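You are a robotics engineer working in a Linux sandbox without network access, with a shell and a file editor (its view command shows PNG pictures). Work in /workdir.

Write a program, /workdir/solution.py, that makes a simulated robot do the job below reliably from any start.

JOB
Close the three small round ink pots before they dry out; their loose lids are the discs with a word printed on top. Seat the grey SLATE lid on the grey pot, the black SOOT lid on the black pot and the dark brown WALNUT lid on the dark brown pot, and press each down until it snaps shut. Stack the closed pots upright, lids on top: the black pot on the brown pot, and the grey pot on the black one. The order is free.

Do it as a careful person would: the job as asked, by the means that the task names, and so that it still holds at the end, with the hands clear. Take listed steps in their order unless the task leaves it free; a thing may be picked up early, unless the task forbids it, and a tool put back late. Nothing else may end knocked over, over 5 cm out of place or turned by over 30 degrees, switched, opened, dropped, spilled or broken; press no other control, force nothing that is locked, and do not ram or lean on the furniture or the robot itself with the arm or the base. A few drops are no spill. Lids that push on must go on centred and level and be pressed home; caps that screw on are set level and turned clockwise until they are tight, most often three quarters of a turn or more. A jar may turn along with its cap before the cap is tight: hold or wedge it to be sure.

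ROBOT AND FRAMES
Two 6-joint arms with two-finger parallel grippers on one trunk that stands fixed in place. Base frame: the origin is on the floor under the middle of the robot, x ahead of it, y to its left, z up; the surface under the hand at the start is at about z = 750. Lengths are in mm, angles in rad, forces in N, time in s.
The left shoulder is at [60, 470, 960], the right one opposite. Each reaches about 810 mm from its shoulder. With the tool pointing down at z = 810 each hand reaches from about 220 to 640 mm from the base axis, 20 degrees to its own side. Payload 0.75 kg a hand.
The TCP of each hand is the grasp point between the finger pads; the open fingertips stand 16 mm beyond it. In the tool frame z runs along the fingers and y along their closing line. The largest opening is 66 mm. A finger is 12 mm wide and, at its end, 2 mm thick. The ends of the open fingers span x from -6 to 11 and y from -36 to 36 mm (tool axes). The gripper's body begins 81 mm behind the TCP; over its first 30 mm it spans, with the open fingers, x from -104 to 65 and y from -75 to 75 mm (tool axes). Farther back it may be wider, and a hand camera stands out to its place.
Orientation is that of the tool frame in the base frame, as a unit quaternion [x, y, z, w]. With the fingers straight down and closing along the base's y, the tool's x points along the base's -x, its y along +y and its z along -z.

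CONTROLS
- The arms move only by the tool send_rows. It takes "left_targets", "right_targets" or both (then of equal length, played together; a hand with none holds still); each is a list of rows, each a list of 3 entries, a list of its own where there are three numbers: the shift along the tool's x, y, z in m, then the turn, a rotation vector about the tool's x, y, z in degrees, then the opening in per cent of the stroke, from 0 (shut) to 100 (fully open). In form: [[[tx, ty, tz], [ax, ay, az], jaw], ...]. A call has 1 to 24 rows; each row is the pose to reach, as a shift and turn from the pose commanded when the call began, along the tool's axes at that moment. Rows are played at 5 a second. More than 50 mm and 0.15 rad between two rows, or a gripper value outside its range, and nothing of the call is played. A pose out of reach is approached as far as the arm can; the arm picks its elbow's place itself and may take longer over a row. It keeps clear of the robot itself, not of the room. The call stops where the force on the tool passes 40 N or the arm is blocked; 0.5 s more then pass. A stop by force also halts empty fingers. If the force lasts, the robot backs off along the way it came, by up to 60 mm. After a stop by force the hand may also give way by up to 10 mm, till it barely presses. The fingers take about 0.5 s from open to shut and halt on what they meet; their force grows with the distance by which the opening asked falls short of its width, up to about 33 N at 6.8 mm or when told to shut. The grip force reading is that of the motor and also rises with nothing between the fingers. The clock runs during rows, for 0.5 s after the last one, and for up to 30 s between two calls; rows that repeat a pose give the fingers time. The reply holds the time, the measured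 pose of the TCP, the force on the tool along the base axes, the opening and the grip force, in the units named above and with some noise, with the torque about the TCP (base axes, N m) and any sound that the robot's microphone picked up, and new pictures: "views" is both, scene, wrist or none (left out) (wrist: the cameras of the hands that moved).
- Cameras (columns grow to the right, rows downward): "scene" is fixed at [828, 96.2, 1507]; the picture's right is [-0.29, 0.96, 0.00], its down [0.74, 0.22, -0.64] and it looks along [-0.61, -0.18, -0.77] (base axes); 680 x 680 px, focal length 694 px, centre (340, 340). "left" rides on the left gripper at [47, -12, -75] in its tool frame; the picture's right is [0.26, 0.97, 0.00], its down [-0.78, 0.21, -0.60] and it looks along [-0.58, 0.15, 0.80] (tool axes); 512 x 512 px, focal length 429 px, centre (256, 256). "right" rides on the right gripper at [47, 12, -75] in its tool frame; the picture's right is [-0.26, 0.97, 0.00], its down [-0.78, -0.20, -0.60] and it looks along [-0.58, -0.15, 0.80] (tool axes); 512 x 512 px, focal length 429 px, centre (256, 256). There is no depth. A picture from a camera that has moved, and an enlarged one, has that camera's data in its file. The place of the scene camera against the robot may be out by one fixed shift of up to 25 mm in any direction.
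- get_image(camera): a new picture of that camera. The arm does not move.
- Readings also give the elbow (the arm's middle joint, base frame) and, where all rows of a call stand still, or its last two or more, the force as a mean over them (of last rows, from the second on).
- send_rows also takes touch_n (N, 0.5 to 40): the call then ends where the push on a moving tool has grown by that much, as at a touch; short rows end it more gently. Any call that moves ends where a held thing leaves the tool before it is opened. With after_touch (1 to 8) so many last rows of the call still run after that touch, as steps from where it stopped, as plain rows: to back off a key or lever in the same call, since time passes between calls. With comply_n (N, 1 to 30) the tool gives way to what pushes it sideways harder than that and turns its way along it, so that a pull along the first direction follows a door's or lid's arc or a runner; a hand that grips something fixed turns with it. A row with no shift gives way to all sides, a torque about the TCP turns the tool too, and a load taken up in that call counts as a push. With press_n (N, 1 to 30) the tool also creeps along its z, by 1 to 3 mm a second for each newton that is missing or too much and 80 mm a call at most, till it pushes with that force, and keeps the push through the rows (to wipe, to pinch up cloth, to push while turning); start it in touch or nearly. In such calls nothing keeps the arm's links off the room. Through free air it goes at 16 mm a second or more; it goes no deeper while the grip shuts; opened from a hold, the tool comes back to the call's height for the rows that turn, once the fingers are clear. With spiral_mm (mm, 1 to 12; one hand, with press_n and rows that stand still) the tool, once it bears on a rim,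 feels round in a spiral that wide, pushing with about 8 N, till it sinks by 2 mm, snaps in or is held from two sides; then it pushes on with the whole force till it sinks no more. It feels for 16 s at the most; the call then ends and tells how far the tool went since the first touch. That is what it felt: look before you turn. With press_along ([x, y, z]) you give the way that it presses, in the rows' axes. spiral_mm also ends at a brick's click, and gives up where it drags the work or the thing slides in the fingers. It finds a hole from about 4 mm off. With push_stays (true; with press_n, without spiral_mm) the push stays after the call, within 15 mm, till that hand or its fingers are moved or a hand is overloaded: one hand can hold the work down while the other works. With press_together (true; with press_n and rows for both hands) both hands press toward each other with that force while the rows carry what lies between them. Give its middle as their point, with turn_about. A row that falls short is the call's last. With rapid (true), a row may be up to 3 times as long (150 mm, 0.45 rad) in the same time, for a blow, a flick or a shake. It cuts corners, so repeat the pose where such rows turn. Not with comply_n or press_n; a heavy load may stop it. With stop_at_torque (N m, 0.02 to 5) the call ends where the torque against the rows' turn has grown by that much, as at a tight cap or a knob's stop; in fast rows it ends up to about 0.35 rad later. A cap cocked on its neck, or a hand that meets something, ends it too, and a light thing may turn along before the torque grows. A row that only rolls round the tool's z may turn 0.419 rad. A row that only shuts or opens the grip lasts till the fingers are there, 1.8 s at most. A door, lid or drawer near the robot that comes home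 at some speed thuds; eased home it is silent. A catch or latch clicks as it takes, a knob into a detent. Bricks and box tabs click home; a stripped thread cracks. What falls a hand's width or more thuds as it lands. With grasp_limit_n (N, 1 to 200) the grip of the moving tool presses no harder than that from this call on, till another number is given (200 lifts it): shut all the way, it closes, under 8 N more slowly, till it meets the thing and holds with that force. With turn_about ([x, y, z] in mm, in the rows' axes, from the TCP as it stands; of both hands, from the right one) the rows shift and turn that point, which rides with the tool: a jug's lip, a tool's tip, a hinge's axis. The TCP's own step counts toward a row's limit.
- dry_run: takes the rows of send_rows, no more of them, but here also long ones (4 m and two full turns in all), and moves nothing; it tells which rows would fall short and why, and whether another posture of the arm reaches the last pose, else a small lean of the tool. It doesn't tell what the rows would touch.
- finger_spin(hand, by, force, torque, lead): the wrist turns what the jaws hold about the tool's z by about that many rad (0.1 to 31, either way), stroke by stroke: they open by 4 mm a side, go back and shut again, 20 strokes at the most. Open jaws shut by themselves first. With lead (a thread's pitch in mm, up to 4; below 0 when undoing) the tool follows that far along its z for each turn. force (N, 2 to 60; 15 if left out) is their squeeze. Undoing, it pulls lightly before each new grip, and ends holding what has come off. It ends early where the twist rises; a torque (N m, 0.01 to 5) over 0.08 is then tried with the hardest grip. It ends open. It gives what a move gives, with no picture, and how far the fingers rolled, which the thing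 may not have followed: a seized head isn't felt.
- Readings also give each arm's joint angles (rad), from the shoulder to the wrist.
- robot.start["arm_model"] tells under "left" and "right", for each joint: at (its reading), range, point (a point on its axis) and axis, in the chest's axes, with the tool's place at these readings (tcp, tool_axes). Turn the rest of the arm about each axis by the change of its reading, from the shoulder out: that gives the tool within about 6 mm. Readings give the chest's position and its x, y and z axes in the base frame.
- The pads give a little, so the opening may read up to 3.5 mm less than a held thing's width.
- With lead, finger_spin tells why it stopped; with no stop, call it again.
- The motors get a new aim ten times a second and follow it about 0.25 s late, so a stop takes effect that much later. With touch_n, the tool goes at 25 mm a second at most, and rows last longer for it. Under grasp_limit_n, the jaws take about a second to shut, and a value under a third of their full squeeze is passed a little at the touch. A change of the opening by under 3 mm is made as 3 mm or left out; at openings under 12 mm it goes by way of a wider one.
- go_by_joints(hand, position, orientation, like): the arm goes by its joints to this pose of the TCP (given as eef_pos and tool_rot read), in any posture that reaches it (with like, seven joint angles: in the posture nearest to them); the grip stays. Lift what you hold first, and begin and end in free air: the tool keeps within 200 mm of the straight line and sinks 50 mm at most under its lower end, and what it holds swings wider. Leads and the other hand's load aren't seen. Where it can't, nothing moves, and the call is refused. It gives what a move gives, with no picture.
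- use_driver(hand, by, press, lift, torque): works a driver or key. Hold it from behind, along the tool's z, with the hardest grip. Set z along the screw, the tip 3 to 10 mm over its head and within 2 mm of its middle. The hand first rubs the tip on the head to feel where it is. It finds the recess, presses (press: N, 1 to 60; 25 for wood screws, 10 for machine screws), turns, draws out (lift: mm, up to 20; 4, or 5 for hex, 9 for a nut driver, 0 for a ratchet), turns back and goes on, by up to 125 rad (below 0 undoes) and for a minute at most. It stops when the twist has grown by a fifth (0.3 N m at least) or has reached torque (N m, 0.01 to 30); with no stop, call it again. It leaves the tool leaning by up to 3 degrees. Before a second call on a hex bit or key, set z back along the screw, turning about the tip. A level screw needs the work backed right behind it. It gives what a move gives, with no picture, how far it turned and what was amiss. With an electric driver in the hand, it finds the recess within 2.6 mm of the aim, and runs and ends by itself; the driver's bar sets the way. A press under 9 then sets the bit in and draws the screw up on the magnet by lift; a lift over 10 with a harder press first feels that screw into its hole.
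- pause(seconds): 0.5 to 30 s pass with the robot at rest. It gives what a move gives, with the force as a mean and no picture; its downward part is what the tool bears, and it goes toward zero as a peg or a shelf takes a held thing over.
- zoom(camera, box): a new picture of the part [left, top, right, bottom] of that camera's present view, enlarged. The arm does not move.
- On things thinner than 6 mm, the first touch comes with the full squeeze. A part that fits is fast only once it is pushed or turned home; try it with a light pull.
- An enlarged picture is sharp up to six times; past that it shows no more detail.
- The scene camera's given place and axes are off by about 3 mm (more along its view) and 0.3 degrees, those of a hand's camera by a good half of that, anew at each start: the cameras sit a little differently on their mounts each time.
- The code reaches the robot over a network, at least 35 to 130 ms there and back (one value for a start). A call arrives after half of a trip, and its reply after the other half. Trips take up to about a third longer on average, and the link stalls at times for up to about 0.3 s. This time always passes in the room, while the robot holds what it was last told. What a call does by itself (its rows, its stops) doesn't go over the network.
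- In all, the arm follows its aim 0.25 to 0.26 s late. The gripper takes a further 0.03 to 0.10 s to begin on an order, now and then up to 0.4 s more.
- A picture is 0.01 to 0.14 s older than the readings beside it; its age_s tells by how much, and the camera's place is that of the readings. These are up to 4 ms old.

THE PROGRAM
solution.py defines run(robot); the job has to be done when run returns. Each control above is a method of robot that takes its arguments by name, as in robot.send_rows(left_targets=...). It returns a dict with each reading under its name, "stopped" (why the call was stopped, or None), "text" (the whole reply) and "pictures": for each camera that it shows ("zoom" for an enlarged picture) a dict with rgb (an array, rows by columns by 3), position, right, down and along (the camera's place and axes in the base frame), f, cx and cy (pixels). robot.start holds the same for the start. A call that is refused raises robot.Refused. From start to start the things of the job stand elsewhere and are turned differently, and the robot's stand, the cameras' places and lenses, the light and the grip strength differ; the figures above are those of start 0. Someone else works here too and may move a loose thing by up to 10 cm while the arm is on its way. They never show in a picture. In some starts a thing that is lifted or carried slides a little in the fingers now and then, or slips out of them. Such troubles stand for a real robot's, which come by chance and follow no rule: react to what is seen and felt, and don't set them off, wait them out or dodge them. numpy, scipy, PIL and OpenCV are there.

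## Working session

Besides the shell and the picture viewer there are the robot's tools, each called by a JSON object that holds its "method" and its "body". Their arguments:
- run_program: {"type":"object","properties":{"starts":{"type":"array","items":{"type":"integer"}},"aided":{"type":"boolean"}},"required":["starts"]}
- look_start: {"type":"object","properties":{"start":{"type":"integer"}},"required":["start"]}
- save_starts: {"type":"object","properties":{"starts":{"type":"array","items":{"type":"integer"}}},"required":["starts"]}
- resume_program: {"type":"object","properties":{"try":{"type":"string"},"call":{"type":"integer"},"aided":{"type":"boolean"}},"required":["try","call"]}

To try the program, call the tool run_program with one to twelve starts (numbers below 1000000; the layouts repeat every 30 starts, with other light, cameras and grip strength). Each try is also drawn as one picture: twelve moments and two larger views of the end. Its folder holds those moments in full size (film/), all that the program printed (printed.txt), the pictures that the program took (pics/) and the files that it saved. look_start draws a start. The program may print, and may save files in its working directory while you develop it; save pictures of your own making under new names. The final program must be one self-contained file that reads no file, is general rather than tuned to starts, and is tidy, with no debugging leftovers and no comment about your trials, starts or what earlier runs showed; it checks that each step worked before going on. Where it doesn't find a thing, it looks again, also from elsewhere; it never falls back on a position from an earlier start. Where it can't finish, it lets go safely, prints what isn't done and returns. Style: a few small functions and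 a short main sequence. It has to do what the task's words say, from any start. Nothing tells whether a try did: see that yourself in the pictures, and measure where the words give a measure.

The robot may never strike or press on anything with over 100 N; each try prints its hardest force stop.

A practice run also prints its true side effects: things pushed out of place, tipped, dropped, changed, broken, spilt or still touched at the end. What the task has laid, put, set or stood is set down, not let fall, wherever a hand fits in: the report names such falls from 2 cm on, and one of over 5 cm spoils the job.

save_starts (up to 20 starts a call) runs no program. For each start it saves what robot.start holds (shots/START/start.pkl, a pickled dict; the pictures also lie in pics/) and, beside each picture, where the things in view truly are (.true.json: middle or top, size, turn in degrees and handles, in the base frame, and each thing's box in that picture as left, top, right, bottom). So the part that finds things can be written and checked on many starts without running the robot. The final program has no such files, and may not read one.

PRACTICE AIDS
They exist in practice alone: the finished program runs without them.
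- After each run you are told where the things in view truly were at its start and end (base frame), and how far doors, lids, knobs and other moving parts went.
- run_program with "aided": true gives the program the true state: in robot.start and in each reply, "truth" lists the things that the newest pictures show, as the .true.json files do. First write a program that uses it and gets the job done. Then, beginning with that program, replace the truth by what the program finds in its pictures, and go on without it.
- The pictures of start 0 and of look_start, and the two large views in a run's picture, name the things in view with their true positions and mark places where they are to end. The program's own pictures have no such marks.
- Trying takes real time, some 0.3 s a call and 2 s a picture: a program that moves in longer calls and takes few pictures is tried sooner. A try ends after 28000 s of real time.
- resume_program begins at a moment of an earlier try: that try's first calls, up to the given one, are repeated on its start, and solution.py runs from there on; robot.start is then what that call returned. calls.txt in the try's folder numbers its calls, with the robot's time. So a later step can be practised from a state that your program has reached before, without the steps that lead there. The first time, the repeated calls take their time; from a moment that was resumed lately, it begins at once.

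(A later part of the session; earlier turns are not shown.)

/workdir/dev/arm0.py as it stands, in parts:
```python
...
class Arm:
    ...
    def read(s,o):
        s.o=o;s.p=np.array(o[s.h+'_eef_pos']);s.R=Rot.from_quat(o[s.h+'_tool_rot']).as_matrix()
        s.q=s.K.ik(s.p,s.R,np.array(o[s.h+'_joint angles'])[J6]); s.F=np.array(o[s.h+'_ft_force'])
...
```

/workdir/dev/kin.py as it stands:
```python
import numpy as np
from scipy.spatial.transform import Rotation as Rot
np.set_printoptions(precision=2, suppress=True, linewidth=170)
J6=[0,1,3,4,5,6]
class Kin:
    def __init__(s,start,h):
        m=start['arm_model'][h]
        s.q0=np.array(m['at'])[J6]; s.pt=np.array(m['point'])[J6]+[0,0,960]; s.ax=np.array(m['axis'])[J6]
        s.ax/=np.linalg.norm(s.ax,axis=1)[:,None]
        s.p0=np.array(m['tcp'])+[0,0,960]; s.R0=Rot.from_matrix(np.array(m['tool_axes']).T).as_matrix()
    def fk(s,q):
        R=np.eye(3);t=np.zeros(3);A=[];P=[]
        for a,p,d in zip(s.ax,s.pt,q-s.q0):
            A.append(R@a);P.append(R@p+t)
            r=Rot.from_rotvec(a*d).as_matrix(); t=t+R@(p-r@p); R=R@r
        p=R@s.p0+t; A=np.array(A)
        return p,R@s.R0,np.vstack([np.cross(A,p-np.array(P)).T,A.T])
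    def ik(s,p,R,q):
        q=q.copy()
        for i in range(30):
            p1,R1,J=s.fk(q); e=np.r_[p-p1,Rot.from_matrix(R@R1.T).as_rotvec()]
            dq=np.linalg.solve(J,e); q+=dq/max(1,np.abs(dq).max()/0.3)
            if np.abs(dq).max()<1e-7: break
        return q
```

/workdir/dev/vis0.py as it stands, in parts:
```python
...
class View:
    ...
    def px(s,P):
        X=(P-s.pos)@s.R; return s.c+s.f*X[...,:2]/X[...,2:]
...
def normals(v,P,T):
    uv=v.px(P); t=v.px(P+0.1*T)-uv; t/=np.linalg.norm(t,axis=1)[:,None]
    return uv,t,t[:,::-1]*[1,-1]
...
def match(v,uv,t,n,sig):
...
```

View /workdir/dev/m.png

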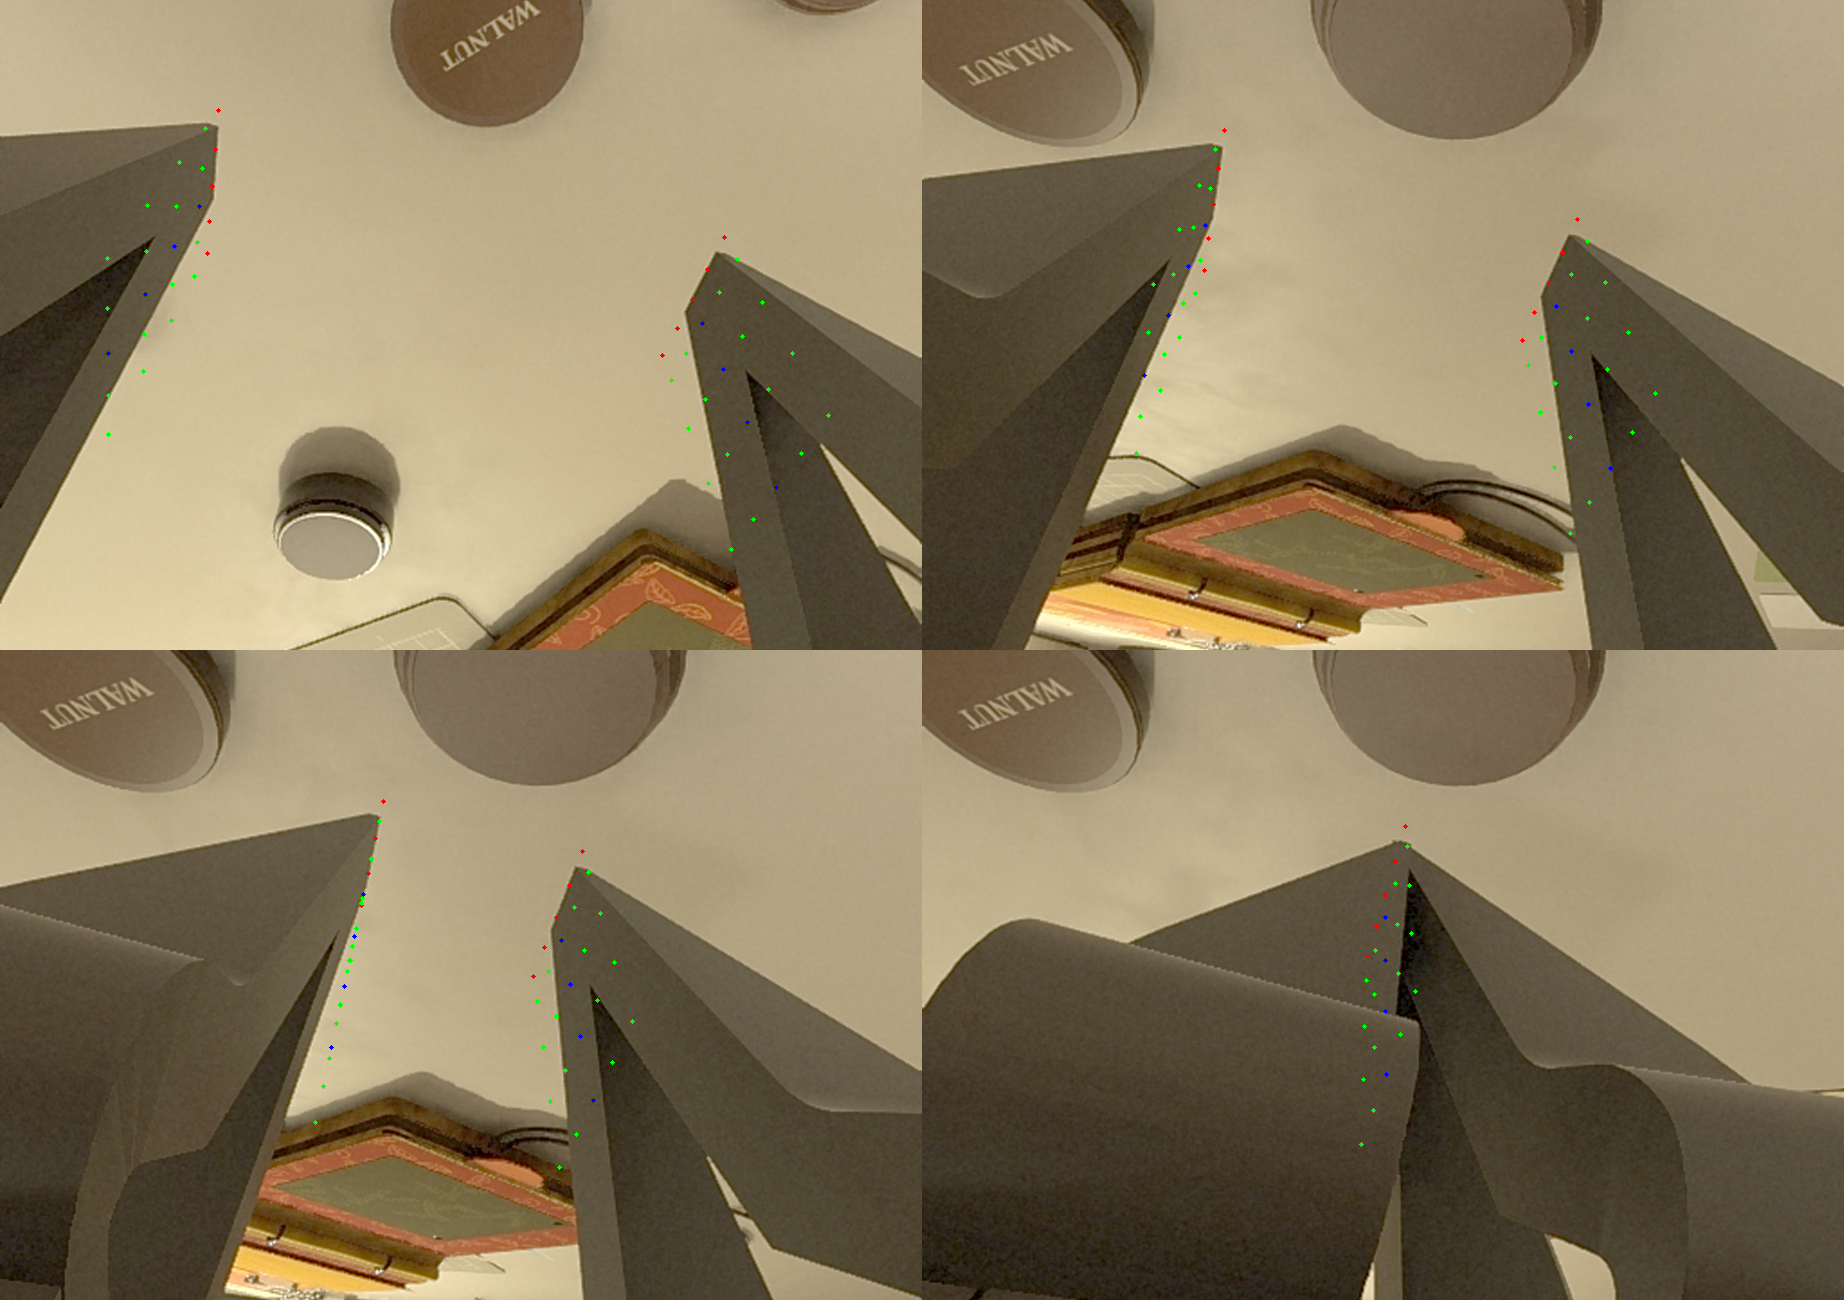

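```bash
cd /workdir; cat > dev/a8.py <<'E'
import sys; sys.path.insert(0,'dev')
from kin import *
from vis0 import *
import pickle
from scipy.optimize import least_squares
def toolview(o,h):
    v=View(o['pictures'][h]); Rt=Rot.from_quat(o[h+'_tool_rot']).as_matrix()
    v.pos=Rt.T@(v.pos-o[h+'_eef_pos']); v.R=Rt.T@v.R; return v
def model(par,w):
    A=np.array([7.7,0,par[0]]);B=np.array([-2.2,0,16.7]);C=np.array([par[1],0,-30]);D=np.array([par[2],par[3],15.6]);E=np.array([par[4],par[5],-10])
    P=[];T=[]
    for sg in (-1,1):
        for a,b,k in ((A,B,8),(B,C,14),(D,E,14)):
            a=(a+[0,w/2,0])*[1,sg,1];b=(b+[0,w/2,0])*[1,sg,1]
            P+=[a+(b-a)*t for t in np.linspace(.15,.85,k)];T+=[(b-a)/np.linalg.norm(b-a)]*k
    return np.array(P),np.array(T)
par=np.array([15.6,-9,7.7,1.5,17,12.])
V=[]
for s in range(40):
    st=pickle.load(open(f'shots/{s}/start.pkl','rb'))
    for h in ['left','right']: V.append((toolview(st,h),st[h+'_opening'],s,h))
off=np.zeros((len(V),3))
for it,sig in enumerate([8,6,4,3,2,1.5,1.5]):
    HH=np.eye(6)*1e-2;gg=np.zeros(6);Q=[]
    for i,(v,w,s,h) in enumerate(V):
        P,T=model(par,w);P=P+off[i];uv,t,n=normals(v,P,T);d,wt=match(v,uv,t,n,sig)
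        G=np.stack([((v.px(P+.01*e)-uv)*n).sum(1)/.01 for e in np.eye(3)],1)
        Gp=np.stack([((v.px(model(par+.01*e,w)[0]+off[i])-uv)*n).sum(1)/.01 for e in np.eye(6)],1)
        wt=wt/(1+(d/sig)**2); Hx=G.T@(G*wt[:,None])+np.eye(3)*.3
        x=np.linalg.solve(Hx,G.T@(wt*d)-.3*off[i]); off[i]+=x; r=d-G@x
        HH+=Gp.T@(Gp*wt[:,None]); gg+=Gp.T@(wt*r); Q.append(np.sqrt((wt*r*r).sum()/wt.sum()))
    par+=np.linalg.solve(HH,gg); print(par,np.mean(Q),np.max(Q))
print(off[::2].mean(0),off[::2].std(0),off[1::2].mean(0),off[1::2].std(0)); print(off[:8], np.abs(off).max(0))
E
python3 dev/a8.py
```

```text
[16.51 -8.87  9.11 -1.98 13.31 37.25] 3.2873035935182644 5.976536704171855
[ 17.4   -8.69  12.99 -22.67   4.48  78.52] 2.464750625484834 3.8473081387017687
[ 17.49  -8.86  14.39 -20.24   7.31  36.8 ] 2.0061043143415462 2.6556956742952984
[17.02 -9.31  8.83 -1.96 15.72  9.48] 1.850436961293195 2.514409828410434
[16.86 -9.58  8.96 -0.76 14.95 11.83] 1.422769292022854 1.6263872731299882
[16.78 -9.79  9.01  0.84 14.5  12.21] 1.1249474594142115 1.29527521060069
[16.81 -9.94  9.1   1.15 14.26 12.48] 0.9085001729302823 1.1778788956812507
[-0.14 -0.26 -1.58] [1.43 0.85 1.8 ] [-0.15  0.34 -0.75] [1.49 0.91 1.8 ]
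[[-0.35 -0.04 -1.47]
 [-0.55  1.75  0.89]
 [-0.09 -0.37 -1.95]
 [-1.    1.26 -0.4 ]
 [-0.15  0.19 -0.54]
 [-1.34  0.63 -1.8 ]
 [ 2.07 -1.1  -2.37]
 [ 1.33  0.52 -0.37]] [4.15 1.99 5.2 ]
```

```bash
cd /workdir; cat > dev/a9.py <<'E'
import sys; sys.path.insert(0,'dev')
from kin import *
from vis0 import *
import pickle
exec(open('dev/a8.py').read().split('par=np.array')[0])
out,log=pickle.load(open('runs/003_start0/log.pkl','rb'))
v=toolview(log[0][2],'left');w=65.9
pl=[]
for a,b,sg in [((117,123.5),(0,131),-1),((402,196),(511,256),1)]:
    d=[v.R@np.r_[(np.array(u)-v.c)/v.f,1] for u in (a,b)]; n=np.cross(*d); c=v.pos*[1,sg,1]-[0,w/2,0]; n=n*[1,sg,1]; pl.append((n,n@c))
for z in (15.6,0,-10):
    A=np.array([p[0][:2] for p in pl]);b=np.array([p[1]-p[0][2]*z for p in pl]); print(z,np.linalg.solve(A,b))
E
python3 dev/a9.py
```

```text
15.6 [7.15 4.21]
0 [ 9.67 13.04]
-10 [11.28 18.7 ]
```

```bash
cd /workdir; cat > dev/a8.py <<'E'
import sys; sys.path.insert(0,'dev')
from kin import *
from vis0 import *
import pickle
def toolview(o,h):
    v=View(o['pictures'][h]); Rt=Rot.from_quat(o[h+'_tool_rot']).as_matrix()
    v.pos=Rt.T@(v.pos-o[h+'_eef_pos']); v.R=Rt.T@v.R; return v
def model(par,w,h):
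    A=np.array([7.7,0,par[0]]);B=np.array([-2.2,0,par[6]]);C=np.array([par[1],0,-20]);B2=np.array([par[7],0,16.7])
    P=[];T=[]
    for k,sg in enumerate((-1,1) if h=='left' else (1,-1)):
        D=np.array([par[2+2*k],3,15.6]);E=np.array([par[3+2*k],13,0])
        for a,b,k in ((A,B,8),(B2,C,12),(D,E,12)):
            a=(a+[0,w/2,0])*[1,sg,1];b=(b+[0,w/2,0])*[1,sg,1]
            P+=[a+(b-a)*t for t in np.linspace(.15,.85,k)];T+=[(b-a)/np.linalg.norm(b-a)]*k
    return np.array(P),np.array(T)
par=np.array([15.6,-7.5,7.4,9.67,7.7,9.67,16.7,-2.2])
V=[]
for s in range(40):
    st=pickle.load(open(f'shots/{s}/start.pkl','rb'))
    for h in ['left','right']: V.append((toolview(st,h),st[h+'_opening'],s,h))
off=np.zeros((len(V),3));N=len(par)
for it,sig in enumerate([10,8,6,4,3,2,1.5,1.5,1,1,1,1]):
    HH=np.eye(N)*1e-2;gg=np.zeros(N);Q=[];W=[]
    for i,(v,w,s,h) in enumerate(V):
        P,T=model(par,w,h);P=P+off[i];uv,t,n=normals(v,P,T);d,wt=match(v,uv,t,n,sig)
        G=np.stack([((v.px(P+.01*e)-uv)*n).sum(1)/.01 for e in np.eye(3)],1)
        Gp=np.stack([((v.px(model(par+.01*e,w,h)[0]+off[i])-uv)*n).sum(1)/.01 for e in np.eye(N)],1)
        wt=wt/(1+(d/sig)**2); Hx=G.T@(G*wt[:,None])+np.eye(3)*.1
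        x=np.linalg.solve(Hx,G.T@(wt*d)-.1*off[i]); off[i]+=x; r=d-G@x
        Gp=Gp-G@np.linalg.solve(Hx,G.T@(Gp*wt[:,None]))
        HH+=Gp.T@(Gp*wt[:,None]); gg+=Gp.T@(wt*r); Q.append(np.sqrt((wt*r*r).sum()/wt.sum()));W.append(wt.mean())
    if it>1: par+=np.linalg.solve(HH+np.eye(N)*20,gg)
    print(par,np.median(Q),np.max(Q),np.median(W),np.min(W))
print(off[::2].mean(0),off[::2].std(0),off[1::2].mean(0),off[1::2].std(0)); print(off[:4], np.abs(off).max(0))
ims=[]
for i in np.argsort(W)[[0,1,2,40]]:
    v,w,s,h=V[i]; im=(255*(v.rgb/255.)**.6).astype(np.uint8).copy()
    for u in v.px(model(par,w,h)[0]+off[i]): cv2.circle(im,tuple(np.rint(u).astype(int)),1,(0,255,0),-1)
    ims.append(im[60:420])
cv2.imwrite('dev/m.png',np.hstack(ims)[:,:,::-1])
E
python3 dev/a8.py
```

```text
[15.6  -7.5   7.4   9.67  7.7   9.67 16.7  -2.2 ] 1.7514068039404025 6.104729873153481 0.7980231739350594 0.5630361399998693
[15.6  -7.5   7.4   9.67  7.7   9.67 16.7  -2.2 ] 1.3652381661296502 3.8446779517002487 0.947100903605355 0.725928581849857
[15.99 -8.28  7.59  9.65  7.74 10.03 16.3  -2.  ] 1.2988639244218891 2.9720446373234854 0.936493642335358 0.7037061572610525
[16.12 -8.54  7.63  9.69  7.76 10.08 16.28 -1.89] 1.075416206648514 2.501098835363973 0.910246302865634 0.6227827666909826
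[16.19 -8.75  7.67  9.72  7.78 10.12 16.29 -1.81] 0.981678427835188 2.174577797286727 0.8810679078853668 0.5442440104219055
[16.23 -9.    7.71  9.77  7.8  10.16 16.29 -1.7 ] 0.8524813526788318 1.678756491922028 0.8220310103993018 0.4154655167099408
[16.25 -9.23  7.76  9.82  7.82 10.19 16.29 -1.62] 0.6953422499103472 1.29213503303815 0.776294202899606 0.36066344858715566
[16.27 -9.36  7.79  9.85  7.83 10.21 16.32 -1.59] 0.621977031311326 1.2448577238445289 0.7927843247533742 0.39734646342082547
[16.28 -9.45  7.83  9.89  7.85 10.23 16.33 -1.61] 0.491614427681883 0.9623177205353073 0.7265981079550616 0.29932264780701423
[16.29 -9.5   7.85  9.91  7.86 10.24 16.35 -1.63] 0.45144938794757417 0.93983765829844 0.7479852923861886 0.29871959453626695
[16.31 -9.53  7.87  9.93  7.86 10.25 16.38 -1.64] 0.431561053886898 0.9439807180104416 0.7576524620638044 0.30564823058449697
[16.33 -9.57  7.89  9.95  7.87 10.26 16.41 -1.67] 0.4185881198019302 0.893609029465243 0.761523769375777 0.3195916260887339
[ 0.17  0.04 -0.61] [1.53 0.91 1.84] [0.23 0.08 0.44] [1.58 1.   1.74]
[[-0.12  0.47  0.12]
 [-0.14  1.42  1.91]
 [ 0.28  0.01 -0.77]
 [-0.64  0.95  0.6 ]] [3.78 2.51 4.63]
```

View /workdir/dev/m.png

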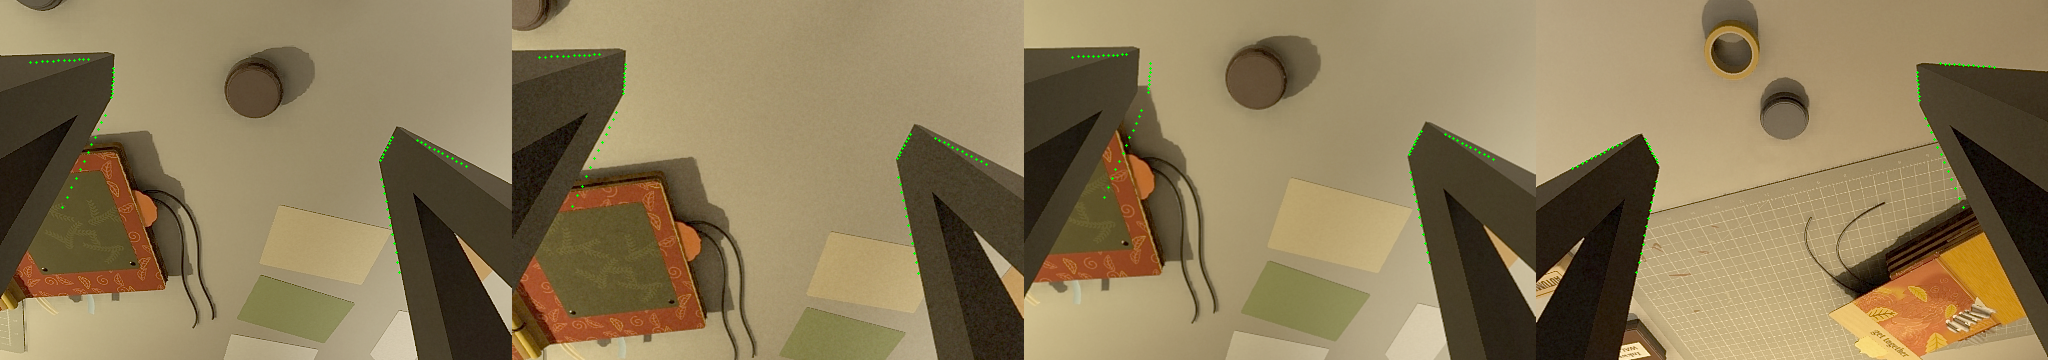

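```bash
cd /workdir; cat > dev/vis.py <<'E'
import cv2
import numpy as np
from scipy.ndimage import maximum_filter, maximum_filter1d
from scipy.spatial.transform import Rotation

UP = np.array([0.0, 0.0, 1.0])
TABLE = 750.0
RNG = np.random.default_rng(0)


def unit(v):
    return v / np.linalg.norm(v, axis=-1, keepdims=True)


def turn(rotvec):
    return Rotation.from_rotvec(rotvec).as_matrix()


def pot_profile(r, h):
    return np.array([(r - .4, 0), (r, 1), (r, h - 6.2), (r - .8, h - 5.1), (r - 2.25, h - 4.2),
                     (r - 2.25, h - 1.6), (r - 3.1, h - .6), (r - 3.9, h)])


def lid_profile(r):
    return np.array([(r - .2, 0), (r, 1), (r, 5), (r - .1, 6), (r - .45, 7)])


class View:
    """A picture with its camera's place; 'tones' holds brightness and two hues that shadows leave alone."""

    def __init__(self, picture, eye, axes):
        self.eye, self.axes = np.asarray(eye, float), axes
        self.f, self.centre = picture["f"], np.array([picture["cx"], picture["cy"]]) - 0.5
        self.rgb = picture["rgb"].astype(np.float32)
        r, g, b = np.moveaxis(self.rgb / (np.median(self.rgb[::4, ::4], axis=(0, 1)) + 5), 2, 0)
        self.tones = cv2.GaussianBlur(np.dstack([(r + g + b) / 3, 2 * (r - g), 2 * (b - g)]), (0, 0), 1.0)
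        self.free = np.zeros(g.shape, np.uint8)
        self.free[4:-4, 4:-4] = 1

    def pixels(self, points):
        local = (points - self.eye) @ self.axes
        return self.centre + self.f * local[..., :2] / np.maximum(local[..., 2:], 1)

    def scale(self, point):
        return self.f / ((point - self.eye) @ self.axes[:, 2])

    def hide(self, points, margin=1.0):
        hull = cv2.convexHull(np.clip(self.pixels(points), -9e3, 9e3).astype(np.int32))
        cv2.fillConvexPoly(self.free, hull, 0)
        cv2.polylines(self.free, [hull], True, 0, int(2 * margin * self.scale(points[0])) + 1)


def sample(image, pixels):
    pixels = pixels.astype(np.float32)
    return cv2.remap(image, pixels[..., 0], pixels[..., 1], cv2.INTER_LINEAR)


def rings(profile, base, up, count=72):
    across = unit(np.cross([0, 1, 0], up))
    angle = np.linspace(0, 2 * np.pi, count, endpoint=False)
    out = np.outer(np.cos(angle), across) + np.outer(np.sin(angle), np.cross(up, across))
    return base + profile[:, 0, None, None] * out + profile[:, 1, None, None] * up, out


def visible_edges(profile, base, up, eye):
    """Points on the corners of a turned body that the eye sees, their tangents and their weights."""
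    points, out = rings(profile, base, up)
    ray = eye - points
    side = np.diff(np.vstack([[0, profile[0, 1]], profile, [0, profile[-1, 1]]]), axis=0)
    normal = side[:, 1, None, None] * out - side[:, 0, None, None] * up
    below, above = (ray * normal[:-1]).sum(-1) > 0, (ray * normal[1:]).sum(-1) > 0
    reach = (profile[:, 1, None, None] - profile[:, 1, None]) / (ray @ up)
    hit = points + reach[..., None] * ray - base - profile[:, 1, None, None, None] * up
    through = np.linalg.norm(hit, axis=-1) < profile[:, 0, None, None] - 0.02
    seen = (below | above) & ~(through & (reach > 0)).any(0)
    outline = (below != above) & ~(through & (reach < 0)).any(0)
    bend = np.abs(np.diff(np.arctan2(side[:, 1], side[:, 0])))[:, None]
    seen &= outline | ((bend > 0.3) & (profile[:, 1:] > profile[0, 1] + 2))
    return points[seen], np.broadcast_to(np.cross(up, out), points.shape)[seen], np.where(outline, 1, 0.4)[seen]


def edge_scan(view, points, tangents, width):
    """Edge strength across each point's edge, and how a shift of the point moves it that way."""
    at = view.pixels(points)
    along = unit(view.pixels(points + 0.1 * tangents) - at)
    across = along[:, ::-1] * [1, -1]
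    steps = np.arange(-width - 1, width + 1.1, 0.5)
    lines = at[:, None] + steps[:, None] * across[:, None]
    tones = np.mean([sample(view.tones, lines + k * along[:, None]) for k in (-4, -2, 0, 2, 4)], axis=0)
    strength = np.linalg.norm(tones[:, 4:] - tones[:, :-4], axis=2)
    free = -maximum_filter1d(-sample(view.free, lines).astype(int), 9, axis=1)[:, 2:-2]
    strength = np.maximum(strength - np.median(strength), 0)
    moves = np.stack([((view.pixels(points + 0.01 * e) - at) * across).sum(1) / 0.01 for e in np.eye(3)], 1)
    return strength, free, moves


def align(view, edges, width, jacobian, precision, pull, tries):
    """The small motion that lays a model's edges on the picture's, its precision, and the share that fits."""
    points, tangents, weight = edges
    strength, free, moves = edge_scan(view, points, tangents, width)
    J = jacobian(points, moves)
    peak = (strength == maximum_filter1d(strength, 7, axis=1)) * free * strength / (strength + 0.04)
    peak[:, [0, -1]] = 0
    row, col = np.nonzero(peak > 0.1)
    if len(row) < 20:
        return np.zeros(len(pull)), precision, 0.0, 0.0
    a, b, c = (strength[row, col + k] for k in (-1, 0, 1))
    offset = (col + 0.5 * (a - c) / np.minimum(a - 2 * b + c, -1e-6)) / 2 - width
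    worth = peak[row, col] * weight[row]
    steps = np.arange(peak.shape[1]) / 2 - width
    table = np.zeros_like(peak)
    np.maximum.at(table, row, worth[:, None] * np.exp(-0.5 * ((steps - offset[:, None]) / 1.2) ** 2))

    def merit(x):
        cols = np.clip(np.rint((x @ J.T + width) * 2).astype(int), 0, len(steps) - 1)
        cost = np.einsum("ni,ij,nj->n", x - pull, precision, x - pull)
        return table[np.arange(len(J)), cols].sum(1) - 0.5 * cost

    def polish(x):
        for spread in (1.5, 1.0, 1.0, 0.8):
            w = worth * np.exp(-0.5 * ((offset - J[row] @ x) / spread) ** 2)
            H = J[row].T @ (J[row] * w[:, None]) + precision
            x = np.linalg.solve(H, J[row].T @ (w * offset) + precision @ pull)
        return x, H

    seeds = np.zeros((1, len(pull)))
    if tries:
        draw = RNG.choice(len(row), (tries, len(pull)), p=worth ** 3 / (worth ** 3).sum())
        Jd = J[row[draw]]
        rhs = np.einsum("nki,nk->ni", Jd, offset[draw]) + precision @ pull
        drawn = np.linalg.solve(np.einsum("nki,nkj->nij", Jd, Jd) + precision, rhs[..., None])[..., 0]
        seeds = np.vstack([seeds, pull, drawn[np.argsort(-merit(drawn))[:12]]])
    fits = [polish(x) for x in seeds]
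    merits = merit(np.array([x for x, _ in fits]))
    x, H = fits[merits.argmax()]
    in_view = weight @ free[:, len(steps) // 2]
    return x, H, merits.max() / max(in_view, 15), in_view / weight.sum()


def fit_body(view, profile, base, up, spread, tilt_spread, search=5.0):
    """Place and axis of a turned body near (base, up); spread is how far each may be off (mm, rad)."""
    precision = np.diag(1 / np.r_[np.broadcast_to(spread, 3), tilt_spread, tilt_spread] ** 2)
    base0, up0 = base, up
    for reach, tries in ((search, 3000), (min(search, 2), 1500), (0.7, 0), (0.7, 0)):
        x, H, score, share = align(
            view, visible_edges(profile, base, up, view.eye), int(reach * view.scale(base)) + 3,
            lambda points, moves: np.c_[moves, np.cross(points - base, moves)[:, :2]],
            precision, np.r_[base0 - base, np.cross(up, up0)[:2]], tries)
        base, up = base + x[:3], turn(np.r_[x[3:], 0]) @ up
    return base, up, score, share, H


def round_spots(view, radius, low, high, corner, size, grid=1.5):
    """Where upright cylinders between two heights may stand in a patch of the table, best first."""
    pad = int(radius / grid) + 2
    xs, ys = (c + grid * np.arange(-pad, int(s / grid) + pad) for c, s in zip(corner, size))
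    X, Y = np.meshgrid(xs, ys, indexing="ij")
    blur = max(0.1, 0.6 * grid * view.scale(np.array([xs.mean(), ys.mean(), low])) - 1)
    tones = cv2.GaussianBlur(view.tones, (0, 0), blur)
    slopes = []
    for z in (low, high):
        pixels = view.pixels(np.dstack([X, Y, np.full_like(X, z)]))
        flat = sample(tones, pixels)
        free = cv2.erode(sample(view.free, pixels), np.ones((3, 3)))[..., None]
        gx, gy = (cv2.Sobel(flat, -1, 1 - k, k, scale=0.125) * free for k in (1, 0))
        slopes.append(((gx * gx - gy * gy).sum(2), 2 * (gx * gy).sum(2)))
    inner = np.s_[pad:-pad, pad:-pad]
    votes = 0
    for angle in np.linspace(0, 2 * np.pi, 36, endpoint=False):
        c, s = np.cos(angle), np.sin(angle)
        i, j = pad + round(radius * c / grid), pad + round(radius * s / grid)
        part = np.s_[i:i - 2 * pad, j:j - 2 * pad]
        foot, top = (np.sqrt(np.maximum(a[part] * (c * c - s * s) + b[part] * 2 * c * s, 0)) for a, b in slopes)
        edge = np.where((view.eye[0] - X[inner]) * c + (view.eye[1] - Y[inner]) * s > 0, foot, top)
        votes = votes + edge / (edge + 0.04) / 36
    peaks = np.argwhere((votes == maximum_filter(votes, int(30 / grid))) & (votes > 0.25))
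    return sorted(((votes[i, j], np.array([X[inner][i, j], Y[inner][i, j], low])) for i, j in peaks), key=lambda p: -p[0])
E
cat > dev/dbg.py <<'E'
import numpy as np, cv2, pickle, json
from vis import *
np.set_printoptions(precision=2, suppress=True, linewidth=170)
def axes_of(p): return Rotation.from_matrix(np.array([p['right'],p['down'],p['along']]).T).as_matrix()
def mk(p,like=None):
    l=like or p; return View(p,l['position'],axes_of(l))
def draw(v,items,size=None):
    im=(255*(v.rgb/max(120,np.percentile(v.rgb,99))).clip(0,1)**.6).astype(np.uint8).copy()
    cs,_=cv2.findContours(v.free.copy(),cv2.RETR_LIST,cv2.CHAIN_APPROX_SIMPLE); cv2.drawContours(im,cs,-1,(0,120,255),1)
    for prof,b,u in items:
        P,T,w=visible_edges(prof,b,u,v.eye)
        for q,ww in zip(v.pixels(P),w): cv2.circle(im,tuple(np.rint(np.clip(q,-2000,2000)*8).astype(int)),10,(0,255,0) if ww==1 else (255,0,255),-1,cv2.LINE_AA,3)
    return cv2.resize(im,(size,size),interpolation=cv2.INTER_AREA) if size else im
def sheet(ims,cols,path='/workdir/dev/m.png'):
    ims=list(ims)
    while len(ims)%cols: ims.append(ims[0]*0)
    cv2.imwrite(path,np.vstack([np.hstack(ims[i:i+cols]) for i in range(0,len(ims),cols)])[:,:,::-1])
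def truth(s):
    T={}
    for c in ['scene','left','right']:
        for t in json.load(open(f'/workdir/shots/{s}/pics/000_{c}.true.json'))['things']: T.setdefault(t['name'],t)
    return T
SHAPE={'walnut ink pot':pot_profile(21.4,15.6),'soot ink pot':pot_profile(21.4,18),'slate ink pot':pot_profile(20.4,14),'walnut ink pot lid':lid_profile(22.15),'soot ink pot lid':lid_profile(22.15),'slate ink pot lid':lid_profile(21.15)}
E
cat > dev/b1.py <<'E'
import sys,time; sys.path.insert(0,'dev')
from dbg import *
t0=time.time();N=0
for s in [2,5]:
    st,zs,log=pickle.load(open(f'runs/004_start{s}/log.pkl','rb')); T=truth(s)
    for n in SHAPE:
        v=mk(zs[n]['pictures']['zoom'],st['pictures']['scene']); c=np.r_[T[n]['centre'][:2],750.]
        sp=round_spots(v,21,750,750+SHAPE[n][-1,1]-2,c[:2]-30,(60,60))
        b,u,q,sh,H=fit_body(v,SHAPE[n],sp[0][1],UP,20,.05)
        print(s,n,round(sp[0][0],2),round(q,2),b-c,np.degrees(u[:2]))
    last=None
    for l in log:
        h=l['h']
        if h not in l['o'].get('pictures',{}): continue
        v=mk(l['o']['pictures'][h]); n=l['tag']; c=np.r_[T[n]['centre'][:2],750.]
        sp=round_spots(v,21,747,747+SHAPE[n][-1,1]-2,c[:2]-30,(60,60))
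        b,u,q,sh,H=fit_body(v,SHAPE[n],sp[0][1],UP,8,.06);N+=1
        if last!=(n,h): print(); print(s,h,n,end=' ')
        last=(n,h)
        print(f'|{q:.2f} {b[2]-750:.1f} ({np.degrees(u[0]):.1f},{np.degrees(u[1]):.1f})',end=' ')
    print()
print((time.time()-t0)/N)
E
python3 dev/b1.py
```

```text
2 walnut ink pot 0.76 0.47 [ 5.21 -0.75 10.94] [-0.37  0.09]
2 soot ink pot 0.78 0.5 [ 3.89 -1.8   9.07] [0.15 0.18]
2 slate ink pot 0.73 0.51 [ 2.59 -3.78  9.56] [0.07 0.34]
2 walnut ink pot lid 0.72 0.64 [ 6.02  0.28 12.35] [-0.76  0.28]
2 soot ink pot lid 0.71 0.64 [ 5.26 -0.18 12.73] [-0.74  0.16]
2 slate ink pot lid 0.71 0.58 [ 4.08 -1.11 12.49] [-0.6  0.1]

2 left walnut ink pot |0.45 -4.2 (1.3,-2.0) |0.52 -3.4 (0.4,-2.2) |0.53 -2.8 (0.6,-2.3) |0.52 -2.8 (0.7,-2.2) |0.52 -3.0 (0.5,-2.2) 
2 left soot ink pot |0.51 -5.9 (1.0,-3.0) |0.53 -5.7 (0.8,-0.9) 
2 left walnut ink pot lid |0.76 -2.8 (-2.3,2.8) |0.66 -2.6 (0.2,-2.2) 
2 left soot ink pot lid |0.72 -3.5 (-0.3,-0.8) |0.68 -3.0 (0.0,-2.0) 
2 right soot ink pot |0.61 -4.0 (-0.4,2.4) |0.64 -2.3 (-0.7,2.4) |0.65 -2.3 (-0.7,2.3) |0.65 -2.2 (-0.8,2.3) |0.65 -2.4 (-0.9,2.5) 
2 right slate ink pot |0.43 -1.1 (1.4,1.4) |0.44 -0.8 (1.3,2.1) 
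2 right soot ink pot lid |0.73 0.1 (-0.3,1.4) |0.68 1.1 (-0.0,2.3) |0.68 1.6 (-0.2,2.5) |0.71 1.6 (-0.2,2.4) |0.71 1.5 (-0.3,2.3) 
2 right slate ink pot lid |0.68 0.5 (0.7,0.6) |0.66 0.6 (1.0,1.4) |0.65 0.7 (1.0,1.2) |0.67 0.8 (1.1,1.6) |0.65 1.2 (1.2,1.4) 
5 walnut ink pot 0.79 0.54 [ 1.8  -0.33  3.02] [-0.77  0.41]
5 soot ink pot 0.78 0.52 [-1.99 -0.25 -1.36] [-0.29 -0.05]
5 slate ink pot 0.69 0.46 [-1.94 -2.1  -0.31] [-0.16  0.03]
5 walnut ink pot lid 0.73 0.71 [ 2.53 -0.54  4.86] [-1.06  0.34]
5 soot ink pot lid 0.7 0.71 [ 1.49 -0.86  4.7 ] [-0.83  0.23]
5 slate ink pot lid 0.83 0.69 [-3.26 -1.67 -0.72] [-0.51  0.68]

5 left walnut ink pot |0.43 -4.5 (0.7,-3.0) |0.45 -7.5 (1.0,-3.7) |0.45 -2.5 (1.1,-3.6) |0.45 -2.9 (1.0,-3.8) |0.45 -2.6 (1.1,-3.8) 
5 left soot ink pot |0.51 -4.1 (0.3,-4.0) |0.55 -6.7 (-0.2,-3.9) |0.58 -3.3 (-0.2,-3.8) |0.57 -3.3 (-0.2,-3.8) |0.57 -3.3 (-0.2,-3.8) 
5 left walnut ink pot lid |0.74 -2.7 (-2.1,0.1) |0.67 -4.1 (0.7,-4.0) |0.67 -2.1 (0.6,-3.9) |0.66 -2.3 (0.5,-3.9) |0.66 -2.3 (0.5,-4.0) 
5 left soot ink pot lid |0.73 -4.6 (-0.5,-3.6) |0.65 -6.7 (-0.3,-4.0) |0.64 -3.7 (-0.4,-4.1) |0.65 -3.7 (-0.5,-4.1) |0.64 -3.7 (-0.3,-4.1) 
5 right soot ink pot |0.50 -2.5 (1.3,0.1) |0.54 -1.2 (1.7,-0.3) |0.54 -0.2 (1.6,-0.3) |0.55 -0.3 (1.6,-0.3) |0.56 -0.5 (1.3,-0.2) 
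5 right slate ink pot |0.49 -2.6 (1.6,-1.1) |0.53 -3.4 (2.0,-0.7) |0.52 -1.3 (1.5,-0.7) |0.52 -1.7 (0.7,-1.1) |0.51 -1.8 (0.9,-1.0) 
5 right walnut ink pot lid |0.79 -2.3 (0.9,0.8) |0.78 -2.6 (1.0,0.7) 
5 right soot ink pot lid |0.77 -0.7 (0.5,-0.0) |0.67 -2.1 (1.9,0.3) |0.67 0.6 (1.9,-0.0) |0.68 0.3 (-0.7,-0.9) |0.68 0.6 (0.4,-0.6) 
5 right slate ink pot lid |0.66 -1.0 (2.2,-1.2) |0.65 -2.2 (2.4,-0.6) 
0.12800526263108894
```

```bash
cd /workdir; cat > dev/b2.py <<'E'
import sys; sys.path.insert(0,'dev')
from dbg import *
S=[pickle.load(open(f'shots/{s}/start.pkl','rb')) for s in range(40)]
CAM={}
for h in ['left','right']:
    A=[];P=[]
    for st in S:
        R=Rotation.from_quat(st[h+'_tool_rot']).as_matrix(); A.append(R.T@axes_of(st['pictures'][h])); P.append(R.T@(st['pictures'][h]['position']-st[h+'_eef_pos']))
    m=Rotation.from_matrix(A).mean(); CAM[h]=m.as_matrix()
    print(h,np.round(m.as_matrix().T,4).tolist(),np.degrees((Rotation.from_matrix(A)*m.inv()).as_rotvec()).std(0),np.mean(P,0),np.std(P,0))
def model(par,w,h):
    P=[];T=[]
    for k,sg in enumerate((-1,1) if h=='left' else (1,-1)):
        p=par[6*k:6*k+6]
        for a,b,n in (((7,0,p[0]),(-1,0,p[1]),8),((p[2],0,13),(p[3],0,-15),12),((p[4],4,14),(p[5],13,0),12)):
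            a=(np.array(a)+[0,w/2,0])*[1,sg,1];b=(np.array(b)+[0,w/2,0])*[1,sg,1]
            P+=list(np.linspace(a,b,n));T+=[unit(b-a)]*n
    return np.array(P),np.array(T),np.ones(len(P))
par=np.array([16.3,16.3,-2.2,-4,7.9,9.9, 16.3,16.3,-2.2,-8.5,7.9,10.2])
V=[(View(st['pictures'][h],[47.2,-12.4 if h=='left' else 12.4,-75.2],CAM[h]),st[h+'_opening'],h) for st in S for h in CAM]
off=np.zeros((len(V),3));N=len(par);pr=np.eye(3)/2.5**2
for it in range(7):
    HH=np.eye(N)*1;gg=np.zeros(N);Q=[]
    for i,(v,w,h) in enumerate(V):
        for wd,tr in ((25,1500),(4,0)):
            P,T,W=model(par,w,h)
            x,H,q,sh=align(v,(P+off[i],T,W),wd,lambda p,m:m,pr,-off[i],tr); off[i]+=x
        Q.append(q)
        P=P+off[i]; wd=10 if it<3 else 3
        st_,fr,mv=edge_scan(v,P,T,wd); k=st_[:,1:-1].argmax(1)+1; ii=np.arange(len(k)); a,b,c=(st_[ii,k+j] for j in (-1,0,1))
        d=(k+np.clip(.5*(a-c)/np.minimum(a-2*b+c,-1e-6),-1,1))/2-wd; wt=(b>.1)/(1+(d/(wd/3))**2)
        Gp=np.stack([((model(par+.01*e,w,h)[0]+off[i]-P)*mv).sum(1)/.01 for e in np.eye(N)],1)
        HH+=Gp.T@(Gp*wt[:,None]); gg+=Gp.T@(wt*d)
    par+=np.linalg.solve(HH,gg); print(par,np.median(Q).round(2),np.min(Q).round(2),off.mean(0))
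print(off[::2].mean(0),off[::2].std(0),off[1::2].mean(0),off[1::2].std(0)); print(off[:4], np.abs(off).max(0))
ims=[]
for i in np.argsort(Q)[[0,1,2,40]]:
    v,w,h=V[i]; im=(255*(v.rgb/255.)**.6).astype(np.uint8).copy()
    for u in v.pixels(model(par,w,h)[0]+off[i]): cv2.circle(im,tuple(np.rint(u).astype(int)),1,(0,255,0),-1)
    ims.append(im[80:380])
sheet(ims,2)
E
python3 dev/b2.py
```

```text
left [[0.2564, 0.9666, -0.0003], [-0.7758, 0.2056, -0.5966], [-0.5766, 0.1532, 0.8025]] [0.05 0.07 0.07] [ 47.12 -12.55 -75.67] [0.38 0.27 0.23]
right [[-0.2559, 0.9667, 0.0003], [-0.776, -0.2052, -0.5964], [-0.5765, -0.1529, 0.8027]] [0.06 0.06 0.07] [ 47.07  12.38 -74.92] [0.43 0.41 0.15]
[15.83 16.16 -2.19 -4.61  8.03  9.89 16.   16.   -2.57 -8.48  8.03 10.17] 0.77 0.63 [0.29 0.11 0.38]
[15.83 16.16 -2.18 -4.69  8.05  9.89 16.   15.99 -2.58 -8.48  8.04 10.17] 0.84 0.72 [0.29 0.11 0.36]
[15.86 16.19 -2.19 -4.7   8.05  9.9  16.01 16.   -2.57 -8.48  8.04 10.18] 0.84 0.72 [0.29 0.11 0.35]
[15.88 16.2  -2.2  -4.66  8.05  9.89 16.02 16.   -2.57 -8.48  8.05 10.18] 0.84 0.72 [0.29 0.11 0.33]
[15.88 16.2  -2.21 -4.65  8.05  9.89 16.03 16.   -2.57 -8.48  8.05 10.18] 0.84 0.72 [0.29 0.11 0.33]
[15.88 16.2  -2.2  -4.65  8.06  9.89 16.03 16.   -2.57 -8.48  8.05 10.18] 0.84 0.72 [0.29 0.11 0.33]
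[15.88 16.2  -2.2  -4.65  8.06  9.89 16.03 16.01 -2.57 -8.48  8.05 10.18] 0.84 0.71 [0.29 0.11 0.33]
[0.32 0.21 0.09] [1.53 0.93 1.7 ] [0.26 0.   0.57] [1.58 1.   1.82]
[[-0.45  0.65  0.88]
 [-0.38  0.7   1.48]
 [ 0.79  0.27 -0.23]
 [-0.84  1.32  0.61]] [3.5  2.72 4.96]
```

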